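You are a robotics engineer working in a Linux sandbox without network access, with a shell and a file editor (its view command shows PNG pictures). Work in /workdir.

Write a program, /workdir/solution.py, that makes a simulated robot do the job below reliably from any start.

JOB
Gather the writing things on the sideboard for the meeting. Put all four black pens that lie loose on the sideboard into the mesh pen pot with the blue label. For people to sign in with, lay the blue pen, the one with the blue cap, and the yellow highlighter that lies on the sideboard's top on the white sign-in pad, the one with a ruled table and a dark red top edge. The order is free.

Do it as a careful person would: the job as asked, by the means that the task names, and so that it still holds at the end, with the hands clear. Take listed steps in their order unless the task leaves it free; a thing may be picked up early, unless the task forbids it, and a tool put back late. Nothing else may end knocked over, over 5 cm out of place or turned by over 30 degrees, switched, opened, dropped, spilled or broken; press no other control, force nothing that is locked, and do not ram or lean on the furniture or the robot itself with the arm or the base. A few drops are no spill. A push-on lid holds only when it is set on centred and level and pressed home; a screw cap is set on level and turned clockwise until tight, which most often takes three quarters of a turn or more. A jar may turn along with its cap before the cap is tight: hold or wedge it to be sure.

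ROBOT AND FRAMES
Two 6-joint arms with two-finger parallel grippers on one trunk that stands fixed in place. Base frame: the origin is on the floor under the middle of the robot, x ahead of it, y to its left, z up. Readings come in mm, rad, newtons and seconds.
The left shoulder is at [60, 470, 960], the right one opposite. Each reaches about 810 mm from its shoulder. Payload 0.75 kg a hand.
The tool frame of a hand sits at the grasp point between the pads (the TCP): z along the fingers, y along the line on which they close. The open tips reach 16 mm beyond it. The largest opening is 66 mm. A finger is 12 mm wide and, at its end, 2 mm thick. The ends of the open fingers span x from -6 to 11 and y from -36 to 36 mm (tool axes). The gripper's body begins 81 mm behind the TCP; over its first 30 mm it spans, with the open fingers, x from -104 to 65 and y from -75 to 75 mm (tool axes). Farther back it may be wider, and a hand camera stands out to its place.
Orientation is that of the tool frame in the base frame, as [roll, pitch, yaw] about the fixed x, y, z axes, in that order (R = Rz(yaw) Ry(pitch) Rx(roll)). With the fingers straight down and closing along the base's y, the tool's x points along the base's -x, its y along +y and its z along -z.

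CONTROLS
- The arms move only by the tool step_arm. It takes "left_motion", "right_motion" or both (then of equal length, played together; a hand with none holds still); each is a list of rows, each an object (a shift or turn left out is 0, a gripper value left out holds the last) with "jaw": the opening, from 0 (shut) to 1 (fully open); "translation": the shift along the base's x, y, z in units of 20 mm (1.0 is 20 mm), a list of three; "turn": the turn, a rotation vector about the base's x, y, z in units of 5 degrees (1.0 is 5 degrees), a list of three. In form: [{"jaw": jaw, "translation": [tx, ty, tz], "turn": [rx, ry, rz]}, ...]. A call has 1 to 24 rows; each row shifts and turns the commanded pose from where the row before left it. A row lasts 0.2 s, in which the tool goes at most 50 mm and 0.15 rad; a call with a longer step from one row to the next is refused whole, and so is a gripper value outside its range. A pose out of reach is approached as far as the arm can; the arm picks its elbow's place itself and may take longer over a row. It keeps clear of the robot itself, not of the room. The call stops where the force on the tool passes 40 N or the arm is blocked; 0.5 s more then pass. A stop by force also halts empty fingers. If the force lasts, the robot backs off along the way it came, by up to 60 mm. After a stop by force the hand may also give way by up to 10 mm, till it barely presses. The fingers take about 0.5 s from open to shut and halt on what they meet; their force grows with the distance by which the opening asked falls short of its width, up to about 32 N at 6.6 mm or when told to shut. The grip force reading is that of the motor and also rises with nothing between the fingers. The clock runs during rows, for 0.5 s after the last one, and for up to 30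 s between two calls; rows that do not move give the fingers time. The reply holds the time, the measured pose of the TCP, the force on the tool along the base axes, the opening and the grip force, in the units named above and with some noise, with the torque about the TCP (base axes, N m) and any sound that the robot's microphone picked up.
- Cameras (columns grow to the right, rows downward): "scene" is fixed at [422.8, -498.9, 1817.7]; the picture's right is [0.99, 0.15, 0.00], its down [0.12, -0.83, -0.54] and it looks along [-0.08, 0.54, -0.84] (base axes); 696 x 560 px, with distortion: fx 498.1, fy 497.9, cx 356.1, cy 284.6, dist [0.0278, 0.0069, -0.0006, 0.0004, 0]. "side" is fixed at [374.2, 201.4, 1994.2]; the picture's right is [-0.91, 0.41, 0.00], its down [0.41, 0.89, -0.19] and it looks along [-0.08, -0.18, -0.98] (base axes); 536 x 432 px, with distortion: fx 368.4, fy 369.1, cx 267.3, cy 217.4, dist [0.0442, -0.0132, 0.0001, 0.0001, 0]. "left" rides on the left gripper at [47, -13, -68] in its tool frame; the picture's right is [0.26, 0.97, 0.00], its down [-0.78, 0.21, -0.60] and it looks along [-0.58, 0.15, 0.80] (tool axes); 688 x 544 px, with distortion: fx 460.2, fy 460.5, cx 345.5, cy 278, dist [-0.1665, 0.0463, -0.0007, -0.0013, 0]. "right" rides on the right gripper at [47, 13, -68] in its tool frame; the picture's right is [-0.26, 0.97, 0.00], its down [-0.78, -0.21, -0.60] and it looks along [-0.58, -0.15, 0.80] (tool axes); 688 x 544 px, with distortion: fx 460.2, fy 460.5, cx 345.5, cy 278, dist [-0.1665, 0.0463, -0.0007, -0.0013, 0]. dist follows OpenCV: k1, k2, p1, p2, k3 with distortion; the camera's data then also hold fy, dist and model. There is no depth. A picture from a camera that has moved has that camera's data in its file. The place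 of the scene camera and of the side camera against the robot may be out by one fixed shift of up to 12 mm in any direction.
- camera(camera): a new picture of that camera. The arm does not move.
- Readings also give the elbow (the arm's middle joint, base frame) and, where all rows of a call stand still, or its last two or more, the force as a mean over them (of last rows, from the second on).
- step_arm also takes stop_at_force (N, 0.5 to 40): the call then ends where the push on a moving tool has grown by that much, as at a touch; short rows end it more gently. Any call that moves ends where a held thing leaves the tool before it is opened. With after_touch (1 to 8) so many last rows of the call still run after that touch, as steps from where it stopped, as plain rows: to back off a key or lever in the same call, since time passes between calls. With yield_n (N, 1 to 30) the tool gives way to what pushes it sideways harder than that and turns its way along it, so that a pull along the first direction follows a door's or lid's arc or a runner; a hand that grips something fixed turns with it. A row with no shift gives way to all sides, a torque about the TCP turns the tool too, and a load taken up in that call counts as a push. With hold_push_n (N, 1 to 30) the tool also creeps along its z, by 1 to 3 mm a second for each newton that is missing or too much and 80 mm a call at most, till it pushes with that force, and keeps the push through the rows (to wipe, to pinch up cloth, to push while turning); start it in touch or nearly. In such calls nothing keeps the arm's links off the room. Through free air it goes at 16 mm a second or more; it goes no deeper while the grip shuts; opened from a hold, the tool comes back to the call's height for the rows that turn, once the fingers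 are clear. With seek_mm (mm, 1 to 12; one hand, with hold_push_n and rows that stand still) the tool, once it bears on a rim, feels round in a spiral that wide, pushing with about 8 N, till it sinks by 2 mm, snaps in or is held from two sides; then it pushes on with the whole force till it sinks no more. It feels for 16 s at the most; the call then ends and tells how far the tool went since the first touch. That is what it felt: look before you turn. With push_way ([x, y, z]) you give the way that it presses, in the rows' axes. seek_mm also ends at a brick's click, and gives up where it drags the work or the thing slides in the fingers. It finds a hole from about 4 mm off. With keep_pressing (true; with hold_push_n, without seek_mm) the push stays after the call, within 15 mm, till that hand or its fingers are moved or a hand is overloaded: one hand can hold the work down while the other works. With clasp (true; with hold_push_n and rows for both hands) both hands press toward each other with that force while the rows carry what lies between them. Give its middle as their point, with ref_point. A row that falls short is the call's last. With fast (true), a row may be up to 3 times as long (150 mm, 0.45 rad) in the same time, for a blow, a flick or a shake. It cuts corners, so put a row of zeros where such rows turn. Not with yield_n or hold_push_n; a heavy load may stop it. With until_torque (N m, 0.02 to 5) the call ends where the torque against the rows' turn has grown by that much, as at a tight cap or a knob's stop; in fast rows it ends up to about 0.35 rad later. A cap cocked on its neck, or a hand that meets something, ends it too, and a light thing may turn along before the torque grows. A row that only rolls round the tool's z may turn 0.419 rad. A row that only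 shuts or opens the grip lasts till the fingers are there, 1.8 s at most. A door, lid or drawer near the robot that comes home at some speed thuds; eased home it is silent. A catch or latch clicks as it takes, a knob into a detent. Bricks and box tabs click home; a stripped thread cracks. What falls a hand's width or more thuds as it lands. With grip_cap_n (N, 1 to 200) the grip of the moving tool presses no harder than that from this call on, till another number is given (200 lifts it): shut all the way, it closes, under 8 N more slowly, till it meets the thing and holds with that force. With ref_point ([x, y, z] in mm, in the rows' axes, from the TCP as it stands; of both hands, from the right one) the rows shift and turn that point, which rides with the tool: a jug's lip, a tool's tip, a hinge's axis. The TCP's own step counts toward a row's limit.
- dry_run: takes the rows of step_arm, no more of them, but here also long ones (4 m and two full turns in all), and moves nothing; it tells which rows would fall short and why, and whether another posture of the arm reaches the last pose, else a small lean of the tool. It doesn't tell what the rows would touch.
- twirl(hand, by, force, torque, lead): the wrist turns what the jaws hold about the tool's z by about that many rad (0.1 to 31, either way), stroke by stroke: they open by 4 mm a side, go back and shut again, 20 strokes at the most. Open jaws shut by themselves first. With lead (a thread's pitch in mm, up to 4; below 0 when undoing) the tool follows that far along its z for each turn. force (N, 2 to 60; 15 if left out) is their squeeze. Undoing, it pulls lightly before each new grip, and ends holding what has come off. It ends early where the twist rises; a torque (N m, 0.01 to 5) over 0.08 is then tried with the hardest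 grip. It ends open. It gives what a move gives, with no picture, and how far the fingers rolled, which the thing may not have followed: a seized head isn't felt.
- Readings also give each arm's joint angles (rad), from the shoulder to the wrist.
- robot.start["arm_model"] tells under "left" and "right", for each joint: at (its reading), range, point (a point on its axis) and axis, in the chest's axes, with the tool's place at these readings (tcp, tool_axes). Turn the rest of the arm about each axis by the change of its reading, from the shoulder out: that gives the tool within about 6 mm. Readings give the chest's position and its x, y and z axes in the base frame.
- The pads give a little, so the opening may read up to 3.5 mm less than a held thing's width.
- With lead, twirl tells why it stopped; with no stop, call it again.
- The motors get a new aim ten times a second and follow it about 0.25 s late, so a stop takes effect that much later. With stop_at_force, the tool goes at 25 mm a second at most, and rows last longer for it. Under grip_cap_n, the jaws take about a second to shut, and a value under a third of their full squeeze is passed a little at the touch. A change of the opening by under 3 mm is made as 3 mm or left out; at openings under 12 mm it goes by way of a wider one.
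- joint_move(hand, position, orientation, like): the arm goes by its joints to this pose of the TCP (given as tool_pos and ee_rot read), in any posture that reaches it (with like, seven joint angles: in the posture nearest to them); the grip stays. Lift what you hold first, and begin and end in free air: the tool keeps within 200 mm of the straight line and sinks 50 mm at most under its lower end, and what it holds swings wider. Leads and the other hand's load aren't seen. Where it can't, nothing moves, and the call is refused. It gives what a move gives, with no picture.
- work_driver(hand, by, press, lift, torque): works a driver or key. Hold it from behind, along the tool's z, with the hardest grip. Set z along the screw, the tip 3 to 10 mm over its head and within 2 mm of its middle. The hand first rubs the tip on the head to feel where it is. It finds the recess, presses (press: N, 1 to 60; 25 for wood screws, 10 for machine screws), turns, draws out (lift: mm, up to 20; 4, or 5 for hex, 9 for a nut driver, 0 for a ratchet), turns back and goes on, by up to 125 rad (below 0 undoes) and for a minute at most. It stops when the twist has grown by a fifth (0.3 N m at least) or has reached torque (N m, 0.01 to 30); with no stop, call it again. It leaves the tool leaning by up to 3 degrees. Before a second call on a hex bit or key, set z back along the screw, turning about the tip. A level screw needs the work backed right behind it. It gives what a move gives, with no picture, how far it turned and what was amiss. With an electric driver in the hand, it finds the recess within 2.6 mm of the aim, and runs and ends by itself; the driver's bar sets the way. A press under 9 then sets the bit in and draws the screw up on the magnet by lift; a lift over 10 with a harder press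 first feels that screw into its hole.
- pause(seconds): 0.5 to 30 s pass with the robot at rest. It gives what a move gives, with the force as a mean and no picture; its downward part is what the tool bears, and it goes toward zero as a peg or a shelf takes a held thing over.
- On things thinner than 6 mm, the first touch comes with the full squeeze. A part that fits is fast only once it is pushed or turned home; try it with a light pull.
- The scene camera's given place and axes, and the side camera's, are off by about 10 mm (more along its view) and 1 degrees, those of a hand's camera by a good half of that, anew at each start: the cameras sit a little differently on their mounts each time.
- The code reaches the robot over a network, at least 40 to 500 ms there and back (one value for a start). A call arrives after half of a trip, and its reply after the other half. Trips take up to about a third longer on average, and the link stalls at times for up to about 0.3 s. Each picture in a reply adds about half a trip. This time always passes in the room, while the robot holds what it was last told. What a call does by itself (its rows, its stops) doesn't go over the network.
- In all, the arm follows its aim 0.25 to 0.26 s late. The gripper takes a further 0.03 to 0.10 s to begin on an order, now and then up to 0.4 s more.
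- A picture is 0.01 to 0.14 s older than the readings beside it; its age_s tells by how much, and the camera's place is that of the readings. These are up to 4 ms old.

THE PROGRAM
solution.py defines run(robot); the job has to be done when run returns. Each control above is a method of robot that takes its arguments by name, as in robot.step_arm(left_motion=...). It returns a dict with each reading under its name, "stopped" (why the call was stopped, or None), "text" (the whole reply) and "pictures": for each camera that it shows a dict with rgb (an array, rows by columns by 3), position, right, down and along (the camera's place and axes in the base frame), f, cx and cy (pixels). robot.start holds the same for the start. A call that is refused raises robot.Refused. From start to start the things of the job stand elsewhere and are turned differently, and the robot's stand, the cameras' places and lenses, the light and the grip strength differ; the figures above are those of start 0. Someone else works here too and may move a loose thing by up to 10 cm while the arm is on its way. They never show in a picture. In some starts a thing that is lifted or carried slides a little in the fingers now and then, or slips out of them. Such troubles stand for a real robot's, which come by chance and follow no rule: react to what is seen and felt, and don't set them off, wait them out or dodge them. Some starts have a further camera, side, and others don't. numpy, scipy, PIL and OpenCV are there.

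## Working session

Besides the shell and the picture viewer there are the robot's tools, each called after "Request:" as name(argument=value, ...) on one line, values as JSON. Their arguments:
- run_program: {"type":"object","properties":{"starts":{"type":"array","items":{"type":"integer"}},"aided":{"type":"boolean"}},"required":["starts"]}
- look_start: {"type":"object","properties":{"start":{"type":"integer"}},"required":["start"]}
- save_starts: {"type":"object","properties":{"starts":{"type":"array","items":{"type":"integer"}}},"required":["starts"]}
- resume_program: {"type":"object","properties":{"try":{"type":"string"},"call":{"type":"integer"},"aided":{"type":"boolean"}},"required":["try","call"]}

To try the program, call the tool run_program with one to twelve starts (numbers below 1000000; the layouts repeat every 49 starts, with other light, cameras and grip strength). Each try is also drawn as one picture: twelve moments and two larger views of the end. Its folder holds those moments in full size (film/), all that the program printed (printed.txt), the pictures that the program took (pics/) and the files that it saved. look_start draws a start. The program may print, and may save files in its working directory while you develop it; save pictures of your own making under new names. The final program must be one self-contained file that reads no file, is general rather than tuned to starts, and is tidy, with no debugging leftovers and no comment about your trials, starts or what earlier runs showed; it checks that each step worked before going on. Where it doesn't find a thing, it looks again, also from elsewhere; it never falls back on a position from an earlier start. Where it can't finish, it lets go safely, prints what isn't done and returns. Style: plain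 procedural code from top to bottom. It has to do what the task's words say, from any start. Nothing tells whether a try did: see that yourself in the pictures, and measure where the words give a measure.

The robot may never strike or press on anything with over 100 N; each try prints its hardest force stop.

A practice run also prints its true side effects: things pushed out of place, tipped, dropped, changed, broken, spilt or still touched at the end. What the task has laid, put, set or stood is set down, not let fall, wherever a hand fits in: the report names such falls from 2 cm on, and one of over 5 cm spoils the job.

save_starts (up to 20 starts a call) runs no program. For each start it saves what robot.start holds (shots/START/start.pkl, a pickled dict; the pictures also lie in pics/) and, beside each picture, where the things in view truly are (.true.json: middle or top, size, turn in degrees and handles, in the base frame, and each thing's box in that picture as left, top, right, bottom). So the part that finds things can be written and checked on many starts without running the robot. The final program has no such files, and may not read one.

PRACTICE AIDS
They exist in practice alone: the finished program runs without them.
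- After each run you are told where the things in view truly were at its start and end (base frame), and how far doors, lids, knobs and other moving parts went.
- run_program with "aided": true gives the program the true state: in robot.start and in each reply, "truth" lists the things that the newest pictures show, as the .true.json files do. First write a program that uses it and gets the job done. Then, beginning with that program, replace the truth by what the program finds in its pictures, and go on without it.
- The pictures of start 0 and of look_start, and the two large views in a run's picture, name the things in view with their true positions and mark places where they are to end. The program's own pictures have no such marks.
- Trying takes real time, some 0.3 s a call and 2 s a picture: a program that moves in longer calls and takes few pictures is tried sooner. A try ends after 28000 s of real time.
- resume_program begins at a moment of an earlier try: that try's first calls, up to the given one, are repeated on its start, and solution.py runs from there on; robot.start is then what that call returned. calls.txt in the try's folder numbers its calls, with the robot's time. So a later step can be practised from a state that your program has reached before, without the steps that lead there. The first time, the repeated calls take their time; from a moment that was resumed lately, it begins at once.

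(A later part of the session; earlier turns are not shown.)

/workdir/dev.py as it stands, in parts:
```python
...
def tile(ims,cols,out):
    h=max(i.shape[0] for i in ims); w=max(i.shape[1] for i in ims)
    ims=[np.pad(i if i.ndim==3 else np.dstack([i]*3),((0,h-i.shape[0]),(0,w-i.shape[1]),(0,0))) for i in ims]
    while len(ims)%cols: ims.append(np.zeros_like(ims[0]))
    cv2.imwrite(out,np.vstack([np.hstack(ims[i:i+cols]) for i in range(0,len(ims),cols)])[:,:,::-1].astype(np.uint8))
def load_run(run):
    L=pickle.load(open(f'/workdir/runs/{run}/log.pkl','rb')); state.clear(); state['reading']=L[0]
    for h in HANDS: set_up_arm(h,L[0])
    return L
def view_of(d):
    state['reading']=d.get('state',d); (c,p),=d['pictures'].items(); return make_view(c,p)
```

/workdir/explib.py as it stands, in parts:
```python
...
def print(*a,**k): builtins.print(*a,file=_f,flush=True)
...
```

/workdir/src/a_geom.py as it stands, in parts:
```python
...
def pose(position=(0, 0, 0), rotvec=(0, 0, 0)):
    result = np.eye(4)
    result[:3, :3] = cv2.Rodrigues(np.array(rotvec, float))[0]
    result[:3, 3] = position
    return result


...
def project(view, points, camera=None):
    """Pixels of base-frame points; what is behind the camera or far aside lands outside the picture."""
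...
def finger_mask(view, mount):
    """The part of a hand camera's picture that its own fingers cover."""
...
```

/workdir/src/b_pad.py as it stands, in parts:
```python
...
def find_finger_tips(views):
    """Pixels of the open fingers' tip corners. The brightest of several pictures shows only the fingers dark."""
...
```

View /workdir/v/a.png

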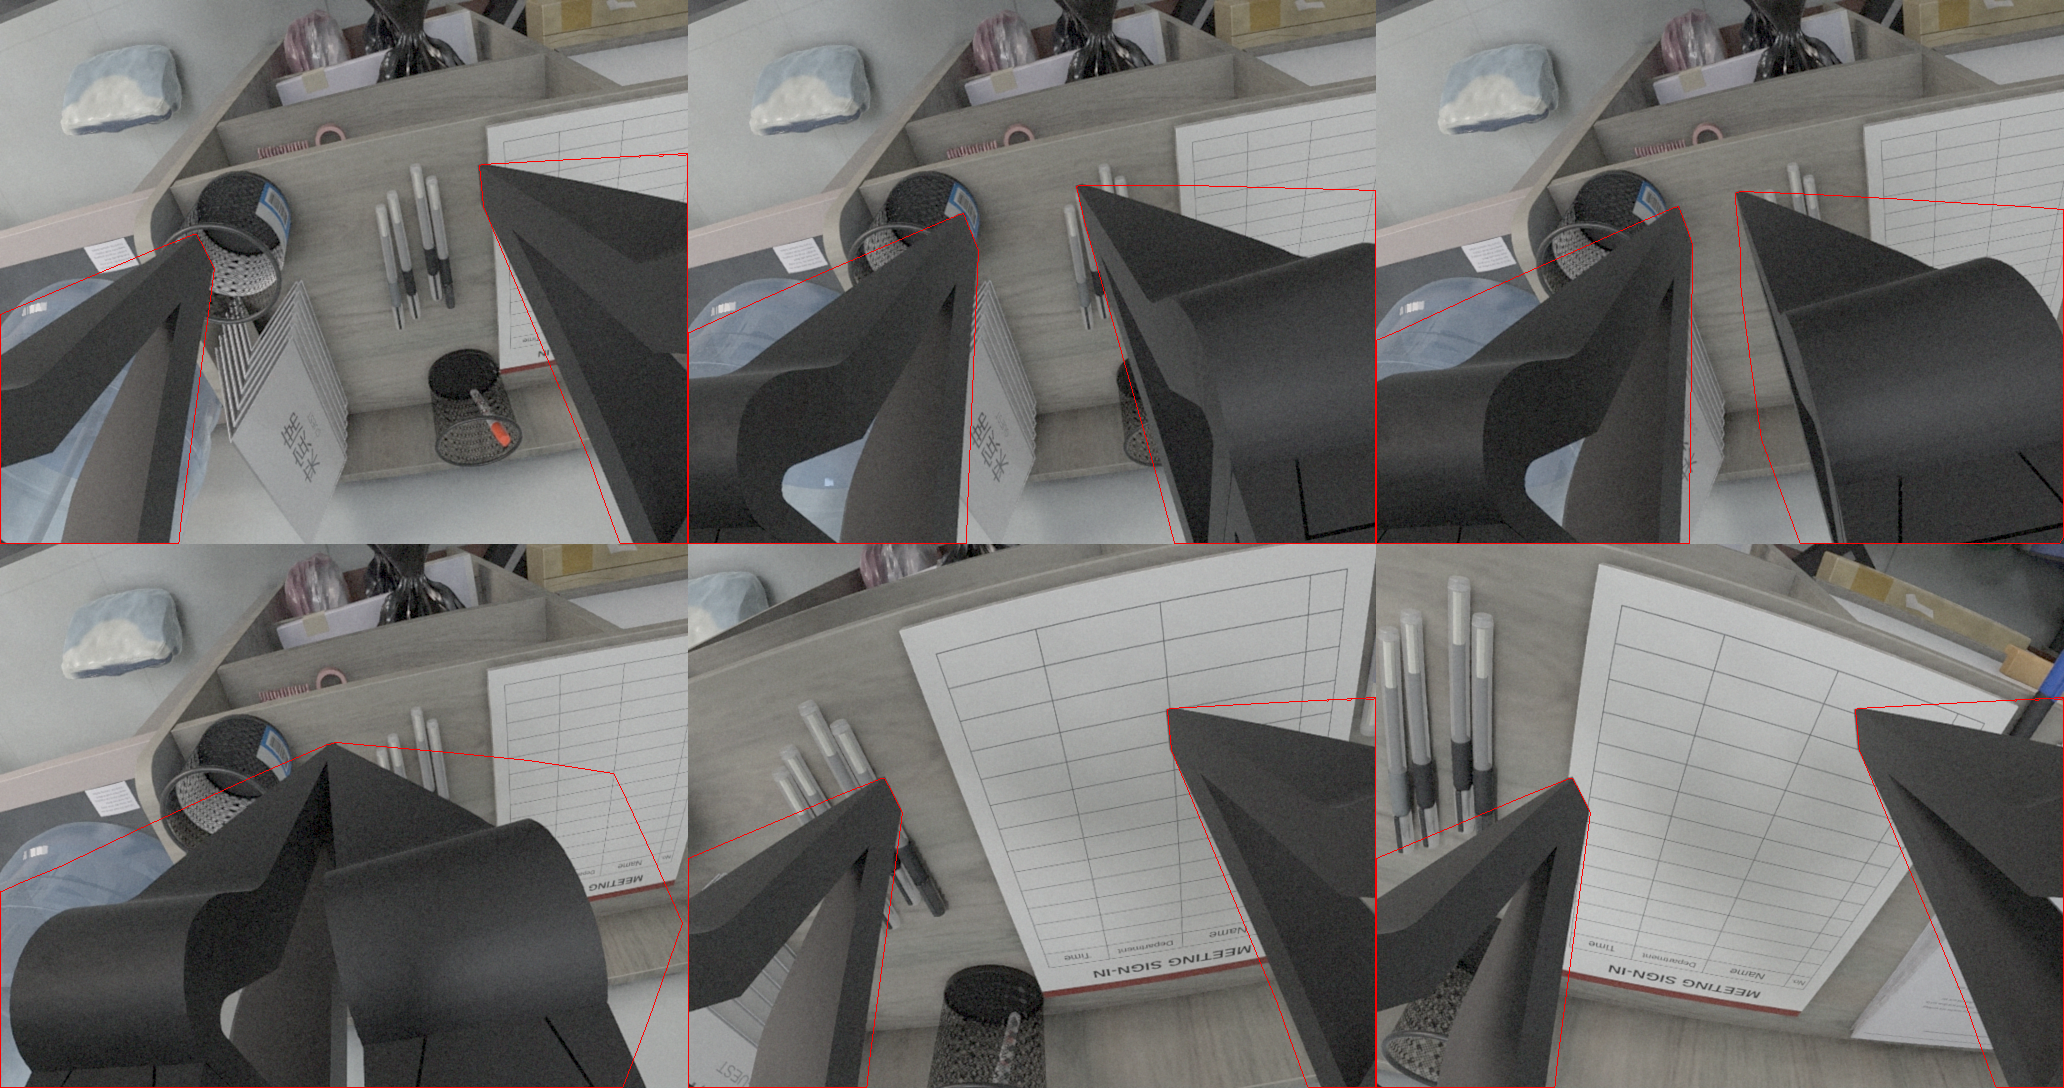

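```bash
cd /workdir; ls; ls src runs; cat src/a_geom.py
```

```text
cam17.pkl
crop.py
dev.py
e1.py
e2.py
e3.py
explib.py
fits_004_start0.pkl
fits_004_start7.pkl
mlog.py
mont.py
o0.txt
o7.txt
padfit.py
pics
runs
shots
solution.py
src
start0
summ.py
summ2.py
t1.py
t10.py
t11.py
t12.py
t13.py
t2.py
t3.py
t4.py
t5.py
t6.py
t7.py
t8.py
t9.py
v
vis.py
runs:
003_start0
004_start0
004_start17
004_start7
005_start17

src:
a_geom.py
b_pad.py
"""Put the four black pens into the blue-labelled pot and lay the blue pen and the highlighter on the sign-in pad.

The arms' readings are some degrees off, so each arm first calibrates itself on the ruled pad.
Lengths are in mm and angles in rad; a pose is a 4 x 4 matrix in the base frame.
"""
import itertools

import cv2
import numpy as np
from scipy import ndimage
from scipy.optimize import least_squares, minimize
from scipy.spatial.transform import Rotation

DEG = np.pi / 180
HANDS = ("left", "right")

# The pad in its own frame: the origin is in the middle of its top, and x points to the red edge.
PAD_HALF = np.array([148.5, 105.0])
PAD_THICK = 8.0
PAD_RED_FROM = 138.5
PAD_ROWS = np.linspace(-133.6, 107.0, 15)
PAD_COLUMNS = np.array([-92.4, -46.2, 9.2, 75.8, 92.4])

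# The hand in its tool frame.
JAW_MAX = 66.0
TIP_Z = 16.0
TIP_CORNER = np.array([6.0, 33.0, 16.0])
# Cuts through a finger: z, least and most x, and the inner and outer face's distance from the grip line.
FINGER_CUTS = [(16, -4.3, 6, 0, 1.2), (-37, -24, 25, 4, 27), (-50, -29, 31, 5, 29), (-60, -29, 27, 5, 29)]

state = {}


# ---------------------------------------------------------------- poses and kinematics

def pose(position=(0, 0, 0), rotvec=(0, 0, 0)):
    result = np.eye(4)
    result[:3, :3] = cv2.Rodrigues(np.array(rotvec, float))[0]
    result[:3, 3] = position
    return result


def turn(axis, angle):
    return pose(rotvec=np.eye(3)["xyz".index(axis)] * angle)


def apply(frame, points):
    return np.asarray(points, float) @ frame[:3, :3].T + frame[:3, 3]


def rotvec_between(start, end):
    return Rotation.from_matrix(end[:3, :3] @ start[:3, :3].T).as_rotvec()


def heading(frame):
    return np.arctan2(frame[1, 0], frame[0, 0])


def wrapped(angle):
    return (angle + np.pi) % (2 * np.pi) - np.pi


def hand_pose(tcp, yaw=0.0, pitch=0.0, roll=0.0):
    """Fingers down, then pitched to point ahead, rolled to point left, and yawed."""
    return pose(tcp) @ turn("z", yaw) @ turn("x", roll) @ turn("y", np.pi - pitch)


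def read_pose(hand):
    reading = state["reading"]
    return pose(reading[hand + "_tool_pos"], Rotation.from_euler("xyz", reading[hand + "_ee_rot"]).as_rotvec())


def forward(hand, q):
    arm = state[hand]
    upper, fore, wrist = (pose((0, 0, length)) for length in arm["links"])
    return (pose(arm["shoulder"]) @ turn("z", q[0]) @ turn("y", q[1]) @ upper @ turn("y", q[2]) @ fore
            @ turn("z", q[3]) @ turn("y", q[4]) @ turn("z", q[5]) @ wrist)


def inverse(hand, tool):
    """Joint angles with the elbow up. Out of reach, the arm comes out straight."""
    arm = state[hand]
    upper, fore, wrist = arm["links"]
    span = tool[:3, 3] - wrist * tool[:3, 2] - arm["shoulder"]
    bend = np.arccos(np.clip((span @ span - upper ** 2 - fore ** 2) / (2 * upper * fore), -1, 1))
    swing = np.arctan2(span[1], span[0])
    lean = np.arctan2(np.hypot(*span[:2]), span[2]) - np.arctan2(fore * np.sin(bend), upper + fore * np.cos(bend))
    rest = (turn("z", swing) @ turn("y", lean + bend)).T[:3, :3] @ tool[:3, :3]
    return np.array([swing, lean, bend, np.arctan2(rest[1, 2], rest[0, 2]),
                     np.arccos(np.clip(rest[2, 2], -1, 1)), np.arctan2(rest[2, 1], -rest[2, 0])])


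def set_up_arm(hand, start):
    """Take the arm's measures, its joint limits and its camera's mount from the start data."""
    model = start["arm_model"][hand]
    points = np.array(model["point"] + [model["tcp"]])[[1, 3, 5, 7]]
    arm = state[hand] = {"shoulder": points[0] + start["chest position"],
                         "links": np.linalg.norm(np.diff(points, axis=0), axis=1),
                         "errors": np.zeros(12), "views": [], "trusted": False}
    limits = np.delete(model["range"], 2, axis=0)
    limits[1:3] += (inverse(hand, read_pose(hand)) - np.delete(model["at"], 2))[1:3, None]
    limits[2, 0] = 0.3   # clear of the straight elbow
    limits[4, 0] = 0.25  # and of the straight wrist
    arm["limits"] = limits
    arm["mount"] = np.linalg.inv(read_pose(hand)) @ told_camera(start["pictures"][hand])["pose"]


def true_pose(hand):
    """Where the tool really is, by the calibration."""
    return forward(hand, inverse(hand, read_pose(hand)) + state[hand]["errors"][:6])


def joints_for(hand, tool):
    return inverse(hand, tool) - state[hand]["errors"][:6]


def joint_margin(hand, tool):
    q, limits = joints_for(hand, tool), state[hand]["limits"]
    return min((q - limits[:, 0]).min(), (limits[:, 1] - q).min())


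# ---------------------------------------------------------------- cameras

def told_camera(picture):
    axes = np.array([picture["right"], picture["down"], picture["along"]], float).T
    return {"pose": pose(picture["position"], Rotation.from_matrix(axes).as_rotvec()),
            "focal": np.array([picture["f"], picture.get("fy", picture["f"])]),
            "centre": np.array([picture["cx"], picture["cy"]]),
            "dist": np.array(picture.get("dist", np.zeros(5)), float),
            "rgb": picture["rgb"], "free": np.ones(picture["rgb"].shape[:2], np.float32)}


def project(view, points, camera=None):
    """Pixels of base-frame points; what is behind the camera or far aside lands outside the picture."""
    camera = view["pose"] if camera is None else camera
    local = (np.asarray(points, float) - camera[:3, 3]) @ camera[:3, :3]
    depth = np.maximum(local[..., 2], 1e-3)
    x, y = local[..., 0] / depth, local[..., 1] / depth
    r2 = np.minimum(x * x + y * y, 2.0)
    k1, k2, p1, p2, k3 = view["dist"]
    radial = 1 + r2 * (k1 + r2 * (k2 + r2 * k3))
    bent = np.stack([x * radial + 2 * p1 * x * y + p2 * (r2 + 2 * x * x),
                     y * radial + 2 * p2 * x * y + p1 * (r2 + 2 * y * y)], -1)
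    return np.clip(bent * view["focal"] + view["centre"], -5000, 5000)


def sample(image, pixels):
    pixels = pixels.astype(np.float32)
    return cv2.remap(image, pixels[..., 0], pixels[..., 1], cv2.INTER_LINEAR)


def plane_pixels(view, frame, half, step, camera=None):
    """Pixels of a square grid on the xy plane of a frame; columns run along x, rows along y."""
    xs, ys = (np.arange(-round(h / step), round(h / step) + 1) * step for h in half)
    grid = xs[None, :, None] * frame[:3, 0] + ys[:, None, None] * frame[:3, 1] + frame[:3, 3]
    return project(view, grid, camera)


def log_colours(view):
    if "log" not in view:
        view["log"] = np.log(view["rgb"].astype(np.float32) + 8)
    return view["log"]


def mount_pose(hand, errors):
    return state[hand]["mount"] @ pose(errors[9:12], errors[6:9])


def place_hand_view(view):
    """Give a hand camera's picture the pose that follows from the present calibration."""
    hand = view["hand"]
    errors = state[hand]["errors"]
    view["pose"] = forward(hand, view["q"] + errors[:6]) @ mount_pose(hand, errors)


def finger_corners(cut, side, opening):
    z, least_x, most_x, inner, outer = cut
    return [(x, side * (opening / 2 + y), z) for x in (least_x, most_x) for y in (inner, outer)]


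def finger_mask(view, mount):
    """The part of a hand camera's picture that its own fingers cover."""
    covered = np.zeros(view["rgb"].shape[:2], np.uint8)
    for side, cuts in itertools.product((-1, 1), zip(FINGER_CUTS, FINGER_CUTS[1:])):
        corners = np.concatenate([finger_corners(cut, side, view["opening"]) for cut in cuts])
        edges = corners[:, None, None] + (corners[:, None] - corners[:, None, None]) * np.linspace(0, 1, 6)[:, None]
        pixels = project(view, edges.reshape(-1, 3), mount)
        cv2.fillConvexPoly(covered, cv2.convexHull(np.round(pixels).astype(np.int32)), 1)
    return covered


def mask_fingers(view):
    arm = state[view["hand"]]
    grow = 9 if arm["trusted"] else 61
    covered = finger_mask(view, mount_pose(view["hand"], arm["errors"]))
    view["free"] = 1 - cv2.dilate(covered, cv2.getStructuringElement(cv2.MORPH_ELLIPSE, (grow, grow))).astype(np.float32)


def make_view(name, picture):
    view = told_camera(picture)
    if name in HANDS:
        view.update(hand=name, q=inverse(name, read_pose(name)), opening=state["reading"][name + "_opening"])
        place_hand_view(view)
        mask_fingers(view)
    else:
        view["pose"] = state.get(name, view["pose"])
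    return view


def look(name):
    return make_view(name, state["robot"].camera(camera=name)["pictures"][name])
```

```bash
cd /workdir; cat src/b_pad.py; cat dev.py; cat explib.py
```

```text
# ---------------------------------------------------------------- the pad and the calibration

def match_pad(view, guess, reach, yaws, tilts):
    """Coarse search for the pad round a guessed pose. Returns a camera pose and a pad pose that fit each other."""
    step = 3.0
    colours = log_colours(view)
    plain = cv2.morphologyEx(colours.mean(2), cv2.MORPH_CLOSE, np.ones((5, 5)))
    red = cv2.blur(colours[..., 0] - np.maximum(colours[..., 1], colours[..., 2]), (3, 3))
    layers = np.dstack([plain, np.clip(red - np.median(red) - 0.1, 0, 0.3), view["free"]])
    long_side, short_side = (2 * PAD_HALF / step).astype(int)
    front, back, side = (int(round(v / step)) for v in (PAD_HALF[0], PAD_RED_FROM, PAD_HALF[1]))
    best = (-np.inf,)
    for tilt in tilts:
        camera = view["pose"].copy()
        camera[:3, :3] = pose(rotvec=(*tilt, 0))[:3, :3] @ camera[:3, :3]
        flat = sample(layers, plane_pixels(view, guess, [reach + 190] * 2, step, camera))
        middle = flat.shape[0] // 2
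        for yaw in yaws:
            light, red, free = cv2.split(cv2.warpAffine(
                flat, cv2.getRotationMatrix2D((middle, middle), yaw / DEG, 1), flat.shape[:2]))
            free = cv2.erode(free, np.ones((5, 5))) > 0.99
            light = cv2.GaussianBlur(light, (0, 0), 1.0)
            across = cv2.blur(np.clip(cv2.Sobel(light, -1, 1, 0) / 8, -0.12, 0.12) * free, (1, short_side))
            along = cv2.blur(np.clip(cv2.Sobel(light, -1, 0, 1) / 8, -0.12, 0.12) * free, (long_side, 1))
            strip = cv2.blur(red * free, (3, short_side))
            score = (np.roll(across, front, 1) - np.roll(across, -back, 1) + np.roll(strip, -back - 2, 1)
                     + np.roll(along, side, 0) - np.roll(along, -side, 0))
            border = middle - int(reach / step)
            _, top, _, cell = cv2.minMaxLoc(score[border:-border, border:-border])
            if top > best[0]:
                shift = (np.array(cell) + border - middle) * step
                best = (top, camera, guess @ turn("z", yaw) @ pose((*shift, 0)))
    return best[1:]


def pad_marks():
    """Points on the pad's outline and rules: x, y, the outward normal, and whether it is a rule."""
    marks = []
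    for y in np.arange(-98, 99, 5.0):
        marks += [(-PAD_HALF[0], y, -1, 0, 0), (PAD_RED_FROM, y, 1, 0, 0)]
    for x in np.arange(-142, 134, 5.0):
        marks += [(x, -PAD_HALF[1], 0, -1, 0), (x, PAD_HALF[1], 0, 1, 0)]
    for x in PAD_ROWS:
        marks += [(x, y, 1, 0, 1) for y in np.arange(-86, 87, 9.0) if abs(y - PAD_COLUMNS).min() > 3]
    for y in PAD_COLUMNS:
        marks += [(x + dx, y, 0, 1, 1) for x in PAD_ROWS[:-2] for dx in (4.5, 8.6, 12.7)]
    return np.array(marks)


def find_edges(view, camera, pad, reach, rules):
    """Search across the pad's expected lines. Returns the marks, the pixels found and the search directions."""
    marks = pad_marks()
    marks = marks if rules else marks[marks[:, 4] == 0]
    zero = np.zeros(len(marks))
    points, normals = np.c_[marks[:, :2], zero], np.c_[marks[:, 2:4], zero]
    pixels = project(view, apply(pad, points), camera)
    along = project(view, apply(pad, points + np.cross((0, 0, 1), normals)), camera) - pixels
    along /= np.linalg.norm(along, axis=1, keepdims=True) + 1e-9
    outward = project(view, apply(pad, points + normals), camera) - pixels
    across = along[:, ::-1] * (1, -1)
    scale = (outward * across).sum(1, keepdims=True)
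    across *= np.sign(scale)
    offsets = np.arange(-40, 40.1, 0.5)
    lines = pixels[:, None] + offsets[:, None] * across[:, None]
    light = log_colours(view)[..., 1]
    if not rules:
        light = cv2.morphologyEx(light, cv2.MORPH_CLOSE, np.ones((5, 5)))
    profile = np.mean([sample(light, lines + t * along[:, None]) for t in range(-3, 4)], axis=0)
    response = np.where(marks[:, 4:] == 0, -5 * ndimage.gaussian_filter1d(profile, 2, order=1),
                        25 * ndimage.gaussian_filter1d(profile, 2, order=2))
    free = ndimage.minimum_filter1d(sample(view["free"], lines), 17) > 0.99
    response *= free & (abs(offsets) <= np.clip(reach * abs(scale), 1.5, 36))
    rows, peak = np.arange(len(marks)), np.clip(response.argmax(1), 1, len(offsets) - 2)
    before, top, after = (response[rows, peak + k] for k in (-1, 0, 1))
    found = (top > 0.07) & (before > 0) & (after > 0)
    offset = offsets[peak] + 0.25 * (before - after) / np.minimum(before - 2 * top + after, -1e-9)
    edges = {"points": points[found], "pixels": (pixels + offset[:, None] * across)[found], "across": across[found]}
    return edges, free[:, len(offsets) // 2].sum()


def edge_misfit(view, edges, camera, pad):
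    return ((project(view, apply(pad, edges["points"]), camera) - edges["pixels"]) * edges["across"]).sum(1)


def trace_pad(view, camera, pad, reaches=((10, False), (7, True), (4, True), (2, True))):
    """Fit the camera's pose to the pad's lines. Returns it with the edges that agree, or None."""
    spread = np.array([20.0] * 3 + [3 * DEG] * 3)
    for reach, rules in reaches:
        edges, in_sight = find_edges(view, camera, pad, reach, rules)
        if len(edges["points"]) < 25:
            return None
        fit = least_squares(lambda x: np.r_[edge_misfit(view, edges, camera @ pose(x[:3], x[3:]), pad), 2 * x / spread],
                            np.zeros(6), x_scale=spread, loss="soft_l1", f_scale=reach / 6, max_nfev=15)
        camera = camera @ pose(fit.x[:3], fit.x[3:])
    agree = abs(edge_misfit(view, edges, camera, pad)) < 0.8
    if agree.sum() < max(60, 0.4 * in_sight):
        return None
    return camera, {key: value[agree] for key, value in edges.items()}, agree.sum(), in_sight


def find_finger_tips(views):
    """Pixels of the open fingers' tip corners. The brightest of several pictures shows only the fingers dark."""
    light = np.max([cv2.GaussianBlur(log_colours(view)[..., 1], (0, 0), 0.8) for view in views], axis=0)
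    mount = state[views[0]["hand"]]["mount"]
    shape = finger_mask(views[0], mount).astype(np.float32)
    outline = cv2.GaussianBlur(shape, (0, 0), 6) - cv2.GaussianBlur(shape, (0, 0), 1.5)
    tips, zoom, half, reach = [], 4, 10, 80
    for side in (-1, 1):
        x, y = project(views[0], TIP_CORNER * (1, side, 1), mount).astype(int)
        template = outline[y - 20:y + 55, x - 40:x + 40]
        match = cv2.matchTemplate(light[y - 20 - reach:y + 55 + reach, x - 40 - reach:x + 40 + reach], template, cv2.TM_CCOEFF)
        x, y = np.array(cv2.minMaxLoc(match)[3]) - reach + (x, y)
        patch = cv2.resize(np.exp(light[y - half:y + half, x - half:x + half]), None, fx=zoom, fy=zoom)
        dark = np.uint8(patch < np.percentile(patch, (5, 50)).mean())
        rows, columns = np.nonzero(cv2.morphologyEx(dark, cv2.MORPH_OPEN, np.ones((5, 5))))
        if not len(rows):
            return None
        tip = np.argmin(rows + side * columns)
        tips.append((np.array([columns[tip], rows[tip]]) + 0.5) / zoom - 0.5 + (x - half, y - half))
    return np.array(tips)


import glob,pickle,json,sys,time
import numpy as np
np.set_printoptions(linewidth=200,suppress=True,precision=2)
exec(compile(''.join(open(f).read() for f in sorted(glob.glob('/workdir/src/[a-y]_*.py'))),'sol','exec'))
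def load_start(s):
    st=pickle.load(open(f'/workdir/shots/{s}/start.pkl','rb')); state.clear(); state['reading']=st
    for h in HANDS: set_up_arm(h,st)
    return st
def truth(s):
    th={}
    for f in glob.glob(f'/workdir/shots/{s}/pics/*.true.json'):
        for t in json.load(open(f))['things']: th[(t['name'],tuple(t['centre']))]=t
    return list(th.values())
def true_pad(s):
    return pose(np.array([t for t in truth(s) if t['name']=='sign-in pad'][0]['centre'])+(0,0,4))
def tile(ims,cols,out):
    h=max(i.shape[0] for i in ims); w=max(i.shape[1] for i in ims)
    ims=[np.pad(i if i.ndim==3 else np.dstack([i]*3),((0,h-i.shape[0]),(0,w-i.shape[1]),(0,0))) for i in ims]
    while len(ims)%cols: ims.append(np.zeros_like(ims[0]))
    cv2.imwrite(out,np.vstack([np.hstack(ims[i:i+cols]) for i in range(0,len(ims),cols)])[:,:,::-1].astype(np.uint8))
def load_run(run):
    L=pickle.load(open(f'/workdir/runs/{run}/log.pkl','rb')); state.clear(); state['reading']=L[0]
    for h in HANDS: set_up_arm(h,L[0])
    return L
def view_of(d):
    state['reading']=d.get('state',d); (c,p),=d['pictures'].items(); return make_view(c,p)
import numpy as np, pickle, time, cv2
from scipy.spatial.transform import Rotation as Rot
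LOG=[]; S={}
import builtins
_f=open("out.txt","w")
def print(*a,**k): builtins.print(*a,file=_f,flush=True)
def rec(tag,r,**kw):
    d={k:v for k,v in r.items()}
    d['tag']=tag; d.update(kw); LOG.append(d); return r
def dump():
    pickle.dump(LOG,open('log.pkl','wb'))
def toolR(yaw=0,pitch=0,roll=0):
    return (Rot.from_euler('z',yaw,degrees=True)*Rot.from_euler('x',roll,degrees=True)*Rot.from_euler('y',-pitch,degrees=True)).as_matrix()@np.diag([-1.,1,-1])
def readpose(r,h):
    return np.array(r[h+'_tool_pos']),Rot.from_euler('xyz',r[h+'_ee_rot']).as_matrix()
def ik(h,p,R):
    sg=1 if h=='left' else -1
    w=np.array(p)-199.7*R[:,2]-np.array([60,470*sg,960])
    a=np.arctan2(w[1],w[0]); rr=np.hypot(w[0],w[1]); d=np.linalg.norm(w)
    L1,L2=305.8,300.
    c=(d*d-L1*L1-L2*L2)/(2*L1*L2)
    if abs(c)>1: return None
    e=np.arccos(c); up=np.arctan2(rr,w[2])-np.arctan2(L2*np.sin(e),L1+L2*np.cos(e))
    F=Rot.from_euler('ZY',[a,up+e]).as_matrix()
    M=F.T@R
    q5=np.arccos(M[2,2]); q4=np.arctan2(M[1,2],M[0,2]); q6=np.arctan2(M[2,1],-M[2,0])
    return np.array([a,up-0.197,e+0.197,q4,q5,q6,d])
def ok(h,p,R):
    q=ik(h,p,R)
    return q is not None and q[6]<595 and q[4]<2.15 and q[1]<1.18 and abs(q[5])<3.0
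def init(robot):
    S['r']=robot.start; rec('start',robot.start)
def rows_for(dp,rv,step=30):
    n=int(max(1,np.ceil(np.linalg.norm(dp)/step),np.ceil(np.linalg.norm(rv)/0.13)))
    return [{'translation':list(dp/n/20),'turn':list(np.degrees(rv)/n/5)} for _ in range(n)]
def step(robot,h,rows,tag='',**kw):
    for i in range(0,len(rows),24):
        r=robot.step_arm(**{h+'_motion':rows[i:i+24]},**kw)
    S['r']=r; rec(tag,r,hand=h,rows=rows)
    extra=[l for l in r['text'].split('\n') if 'reach' in l or 'sound' in l or 'stop' in l]
    if extra or r['stopped']: print('   !',r['stopped'],extra)
    return r
def go(robot,h,p,R,jaw=None,stepmm=30,hold=0,tag='',iters=2,tol=2.,**kw):
    p=np.array(p,float)
    if not ok(h,p,R): print(tag,'unreachable',p,ik(h,p,R)); return None
    for it in range(iters):
        p0,R0=readpose(S['r'],h)
        rv=Rot.from_matrix(R@R0.T).as_rotvec()
        if it and np.linalg.norm(p-p0)<tol and np.linalg.norm(rv)<0.015: break
        rows=rows_for(p-p0,rv,stepmm)
        if jaw is not None: rows[0]['jaw']=jaw
        r=step(robot,h,rows+[{}]*hold,tag,**kw)
        q,Q=readpose(r,h)
        print(tag,h,'t',r['t'],'cmd',np.round(p,1),'err',np.round(q-p,1),np.round(np.degrees(Rot.from_matrix(Q@R.T).as_rotvec()),2),'F',r[h+'_contact_force'],'open',r[h+'_opening'],r[h+'_finger_force'])
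    return r
def shot(robot,cam,tag):
    r=robot.camera(camera=cam); rec(tag,r,state={k:v for k,v in S['r'].items() if k not in('pictures','truth','text')}); return r['pictures'][cam]
```

```bash
cd /workdir; cat > t14.py <<'E'
from dev import *
L=load_run('005_start17')
for d in L:
    if 'pictures' in d and d['pictures']: print(d['tag'],list(d['pictures']),d.get('state',d).get('right_opening'))
L=load_run('004_start17')
vs=[view_of(d) for d in L if d.get('pictures') and d['tag'].startswith('right') and 'state' in d]
print(len(vs))
comp=np.max([v['rgb'] for v in vs],0)
m=finger_mask(vs[0],state['right']['mount'])
im=comp.copy(); im[cv2.morphologyEx(m,cv2.MORPH_GRADIENT,np.ones((2,2)))>0]=(255,0,0)
tile([im,vs[0]['rgb']],2,'v/a.png')
E
python t14.py
```

```text
start ['scene', 'right', 'left', 'side'] 66.0
j1 ['right'] 66.0
j0.6 ['right'] 40.0
j0.4 ['right'] 26.0
j0.3 ['right'] 20.0
j0.2 ['right'] 13.0
j0.15 ['right'] 10.0
j0 ['right'] 0.0
j1 ['right'] 65.8
s0 ['left'] 65.8
s1 ['left'] 65.8
s2 ['left'] 16.1
16
```

View /workdir/v/a.png

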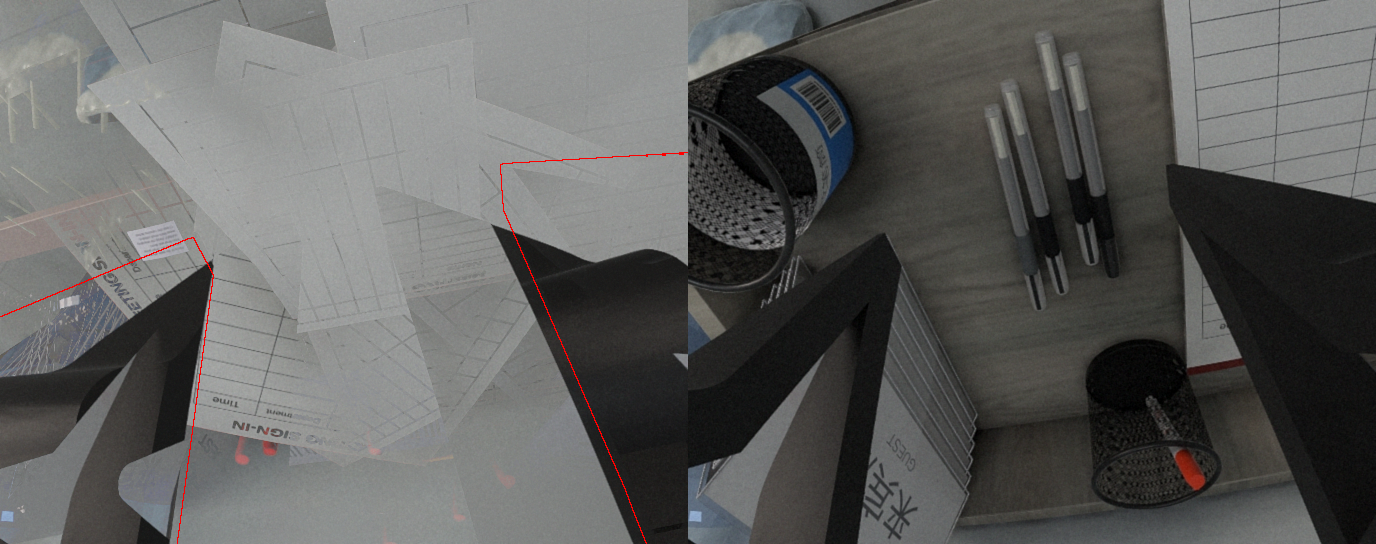

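```bash
cd /workdir; cat > t14.py <<'E'
from dev import *
ims=[]
for run in ('004_start17','004_start0','004_start7'):
  L=load_run(run)
  for h in HANDS:
    vs=[view_of(d) for d in L if d.get('pictures') and d['tag'].startswith(h) and 'state' in d and d['state'][h+'_opening']>60]
    comp=np.max([v['rgb'] for v in vs],0)
    tips=find_finger_tips(vs)
    m0=state[h]['mount']
    f=least_squares(lambda x:np.r_[(project(vs[0],[TIP_CORNER*(1,-1,1),TIP_CORNER],m0@pose(x[:3],x[3:]))-tips).ravel(),x[:3]/5,x[3:]/0.01],np.zeros(6))
    print(run,h,len(vs),f.x[:3],f.x[3:]/DEG)
    m=finger_mask(vs[0],m0@pose(f.x[:3],f.x[3:]))
    im=np.clip(comp*1.3,0,255); im[cv2.morphologyEx(m,cv2.MORPH_GRADIENT,np.ones((2,2)))>0]=(255,0,0)
    ims.append(im[100:])
tile(ims,2,'v/a.png')
E
python t14.py
```

```text
004_start17 left 9 [-1.95  2.84  6.6 ] [-0.07 -0.03 -0.15]
004_start17 right 7 [ 1.86  1.68 -7.99] [ 0.   -0.01  0.12]
004_start0 left 9 [-9.8  -2.83  2.43] [ 0.04 -0.28  0.11]
004_start0 right 7 [0.   0.4  7.71] [ 0.06 -0.16  0.86]
004_start7 left 9 [-0.29 -3.6  -3.47] [ 0.15  0.08 -0.52]
004_start7 right 7 [ 2.36  0.38 -2.4 ] [ 0.05 -0.03  0.41]
```

View /workdir/v/a.png

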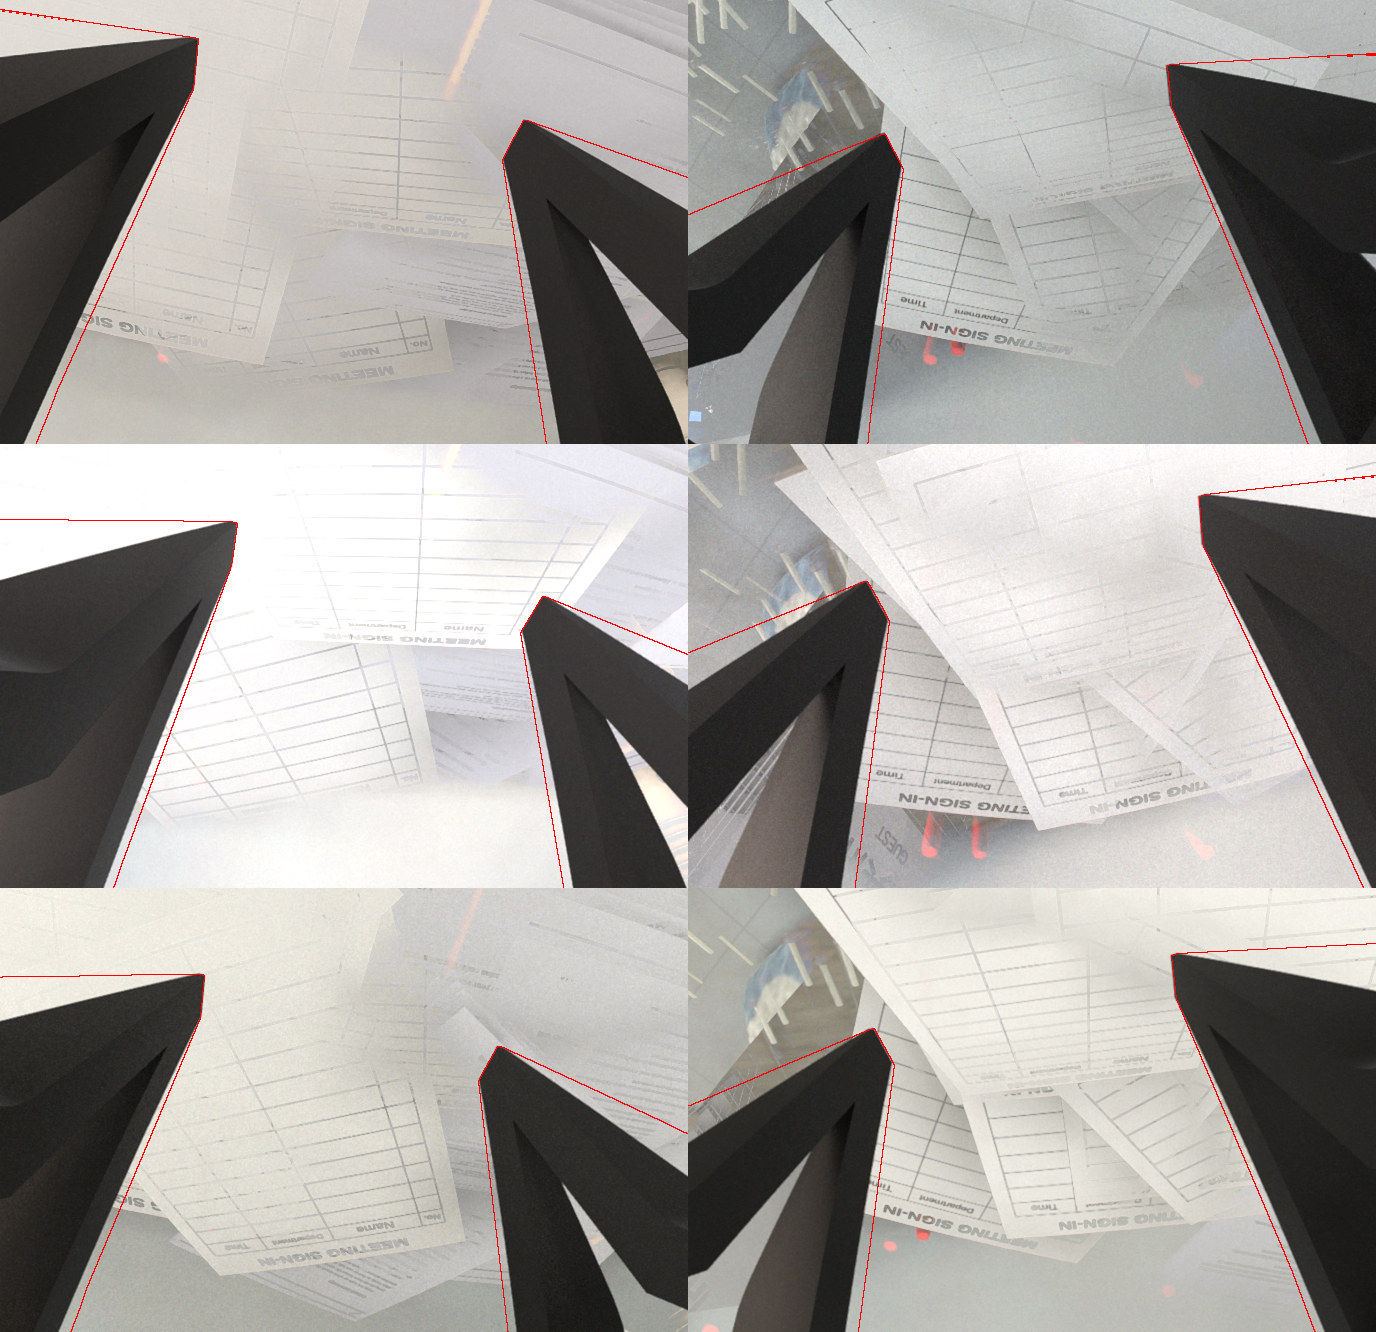

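```bash
cd /workdir; cat > t15.py <<'E'
from dev import *
data=[]
for run in ('004_start17','004_start0','004_start7'):
  L=load_run(run)
  for h in HANDS:
    vs=[view_of(d) for d in L if d.get('pictures') and d['tag'].startswith(h) and 'state' in d and d['state'][h+'_opening']>60]
    comp=np.max([v['rgb'] for v in vs],0)
    tips=find_finger_tips(vs)
    m0=state[h]['mount']
    f=least_squares(lambda x:np.r_[(project(vs[0],[TIP_CORNER*(1,-1,1),TIP_CORNER],m0@pose(x[:3],x[3:]))-tips).ravel(),x[:3]/5,x[3:]/0.01],np.zeros(6))
    g=comp[...,1].astype(np.float32); dark=(g<0.42*np.percentile(g,80)).astype(np.float32)
    data.append((vs[0],m0@pose(f.x[:3],f.x[3:]),dark,comp))
def corners(p,side,op):
    z,x0,x1,inn,a0,a1,out=p
    return [(x0,side*(op/2+inn),z),(x1,side*(op/2+inn),z),(a0,side*(op/2+out),z),(a1,side*(op/2+out),z)]
def mask(view,mount,cuts):
    covered = np.zeros(view["rgb"].shape[:2], np.uint8)
    for side, cs in itertools.product((-1, 1), zip(cuts, cuts[1:])):
        c = np.concatenate([corners(cut, side, view["opening"]) for cut in cs])
        edges = c[:, None, None] + (c[:, None] - c[:, None, None]) * np.linspace(0, 1, 6)[:, None]
        cv2.fillConvexPoly(covered, cv2.convexHull(np.round(project(view, edges.reshape(-1, 3), mount)).astype(np.int32)), 1)
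    return covered
def cuts_of(x): return [(16,-4.3,6,0,-4.3,6,1.2),(-37,x[0],x[1],x[2],-x[3],x[3],x[4]),(-60,x[0]-5,x[1]+5,x[2]+2,-x[3],x[3],x[4]+3)]
def cost(x):
    c=0
    for v,m,dark,_ in data:
        k=mask(v,m,cuts_of(x)); c+=(k*(1-dark))[:400].sum()*0.4+((1-k)*dark)[150:400].sum()
    return c
r=minimize(cost,[-24,25,5,8,27],method='Powell',options=dict(xtol=0.05,maxfev=500)); print(r.x,r.fun,cost([-24,25,5,8,27]))
ims=[]
for v,m,dark,comp in data[:4]:
    k=mask(v,m,cuts_of(r.x)); im=np.clip(comp*1.3,0,255); im[cv2.morphologyEx(k,cv2.MORPH_GRADIENT,np.ones((2,2)))>0]=(255,0,0); ims.append(im[100:])
tile(ims,2,'v/a.png')
E
python t15.py
```

```text
[-22.02  19.26   5.35  14.27  32.29] 5138.0 13887.001
```

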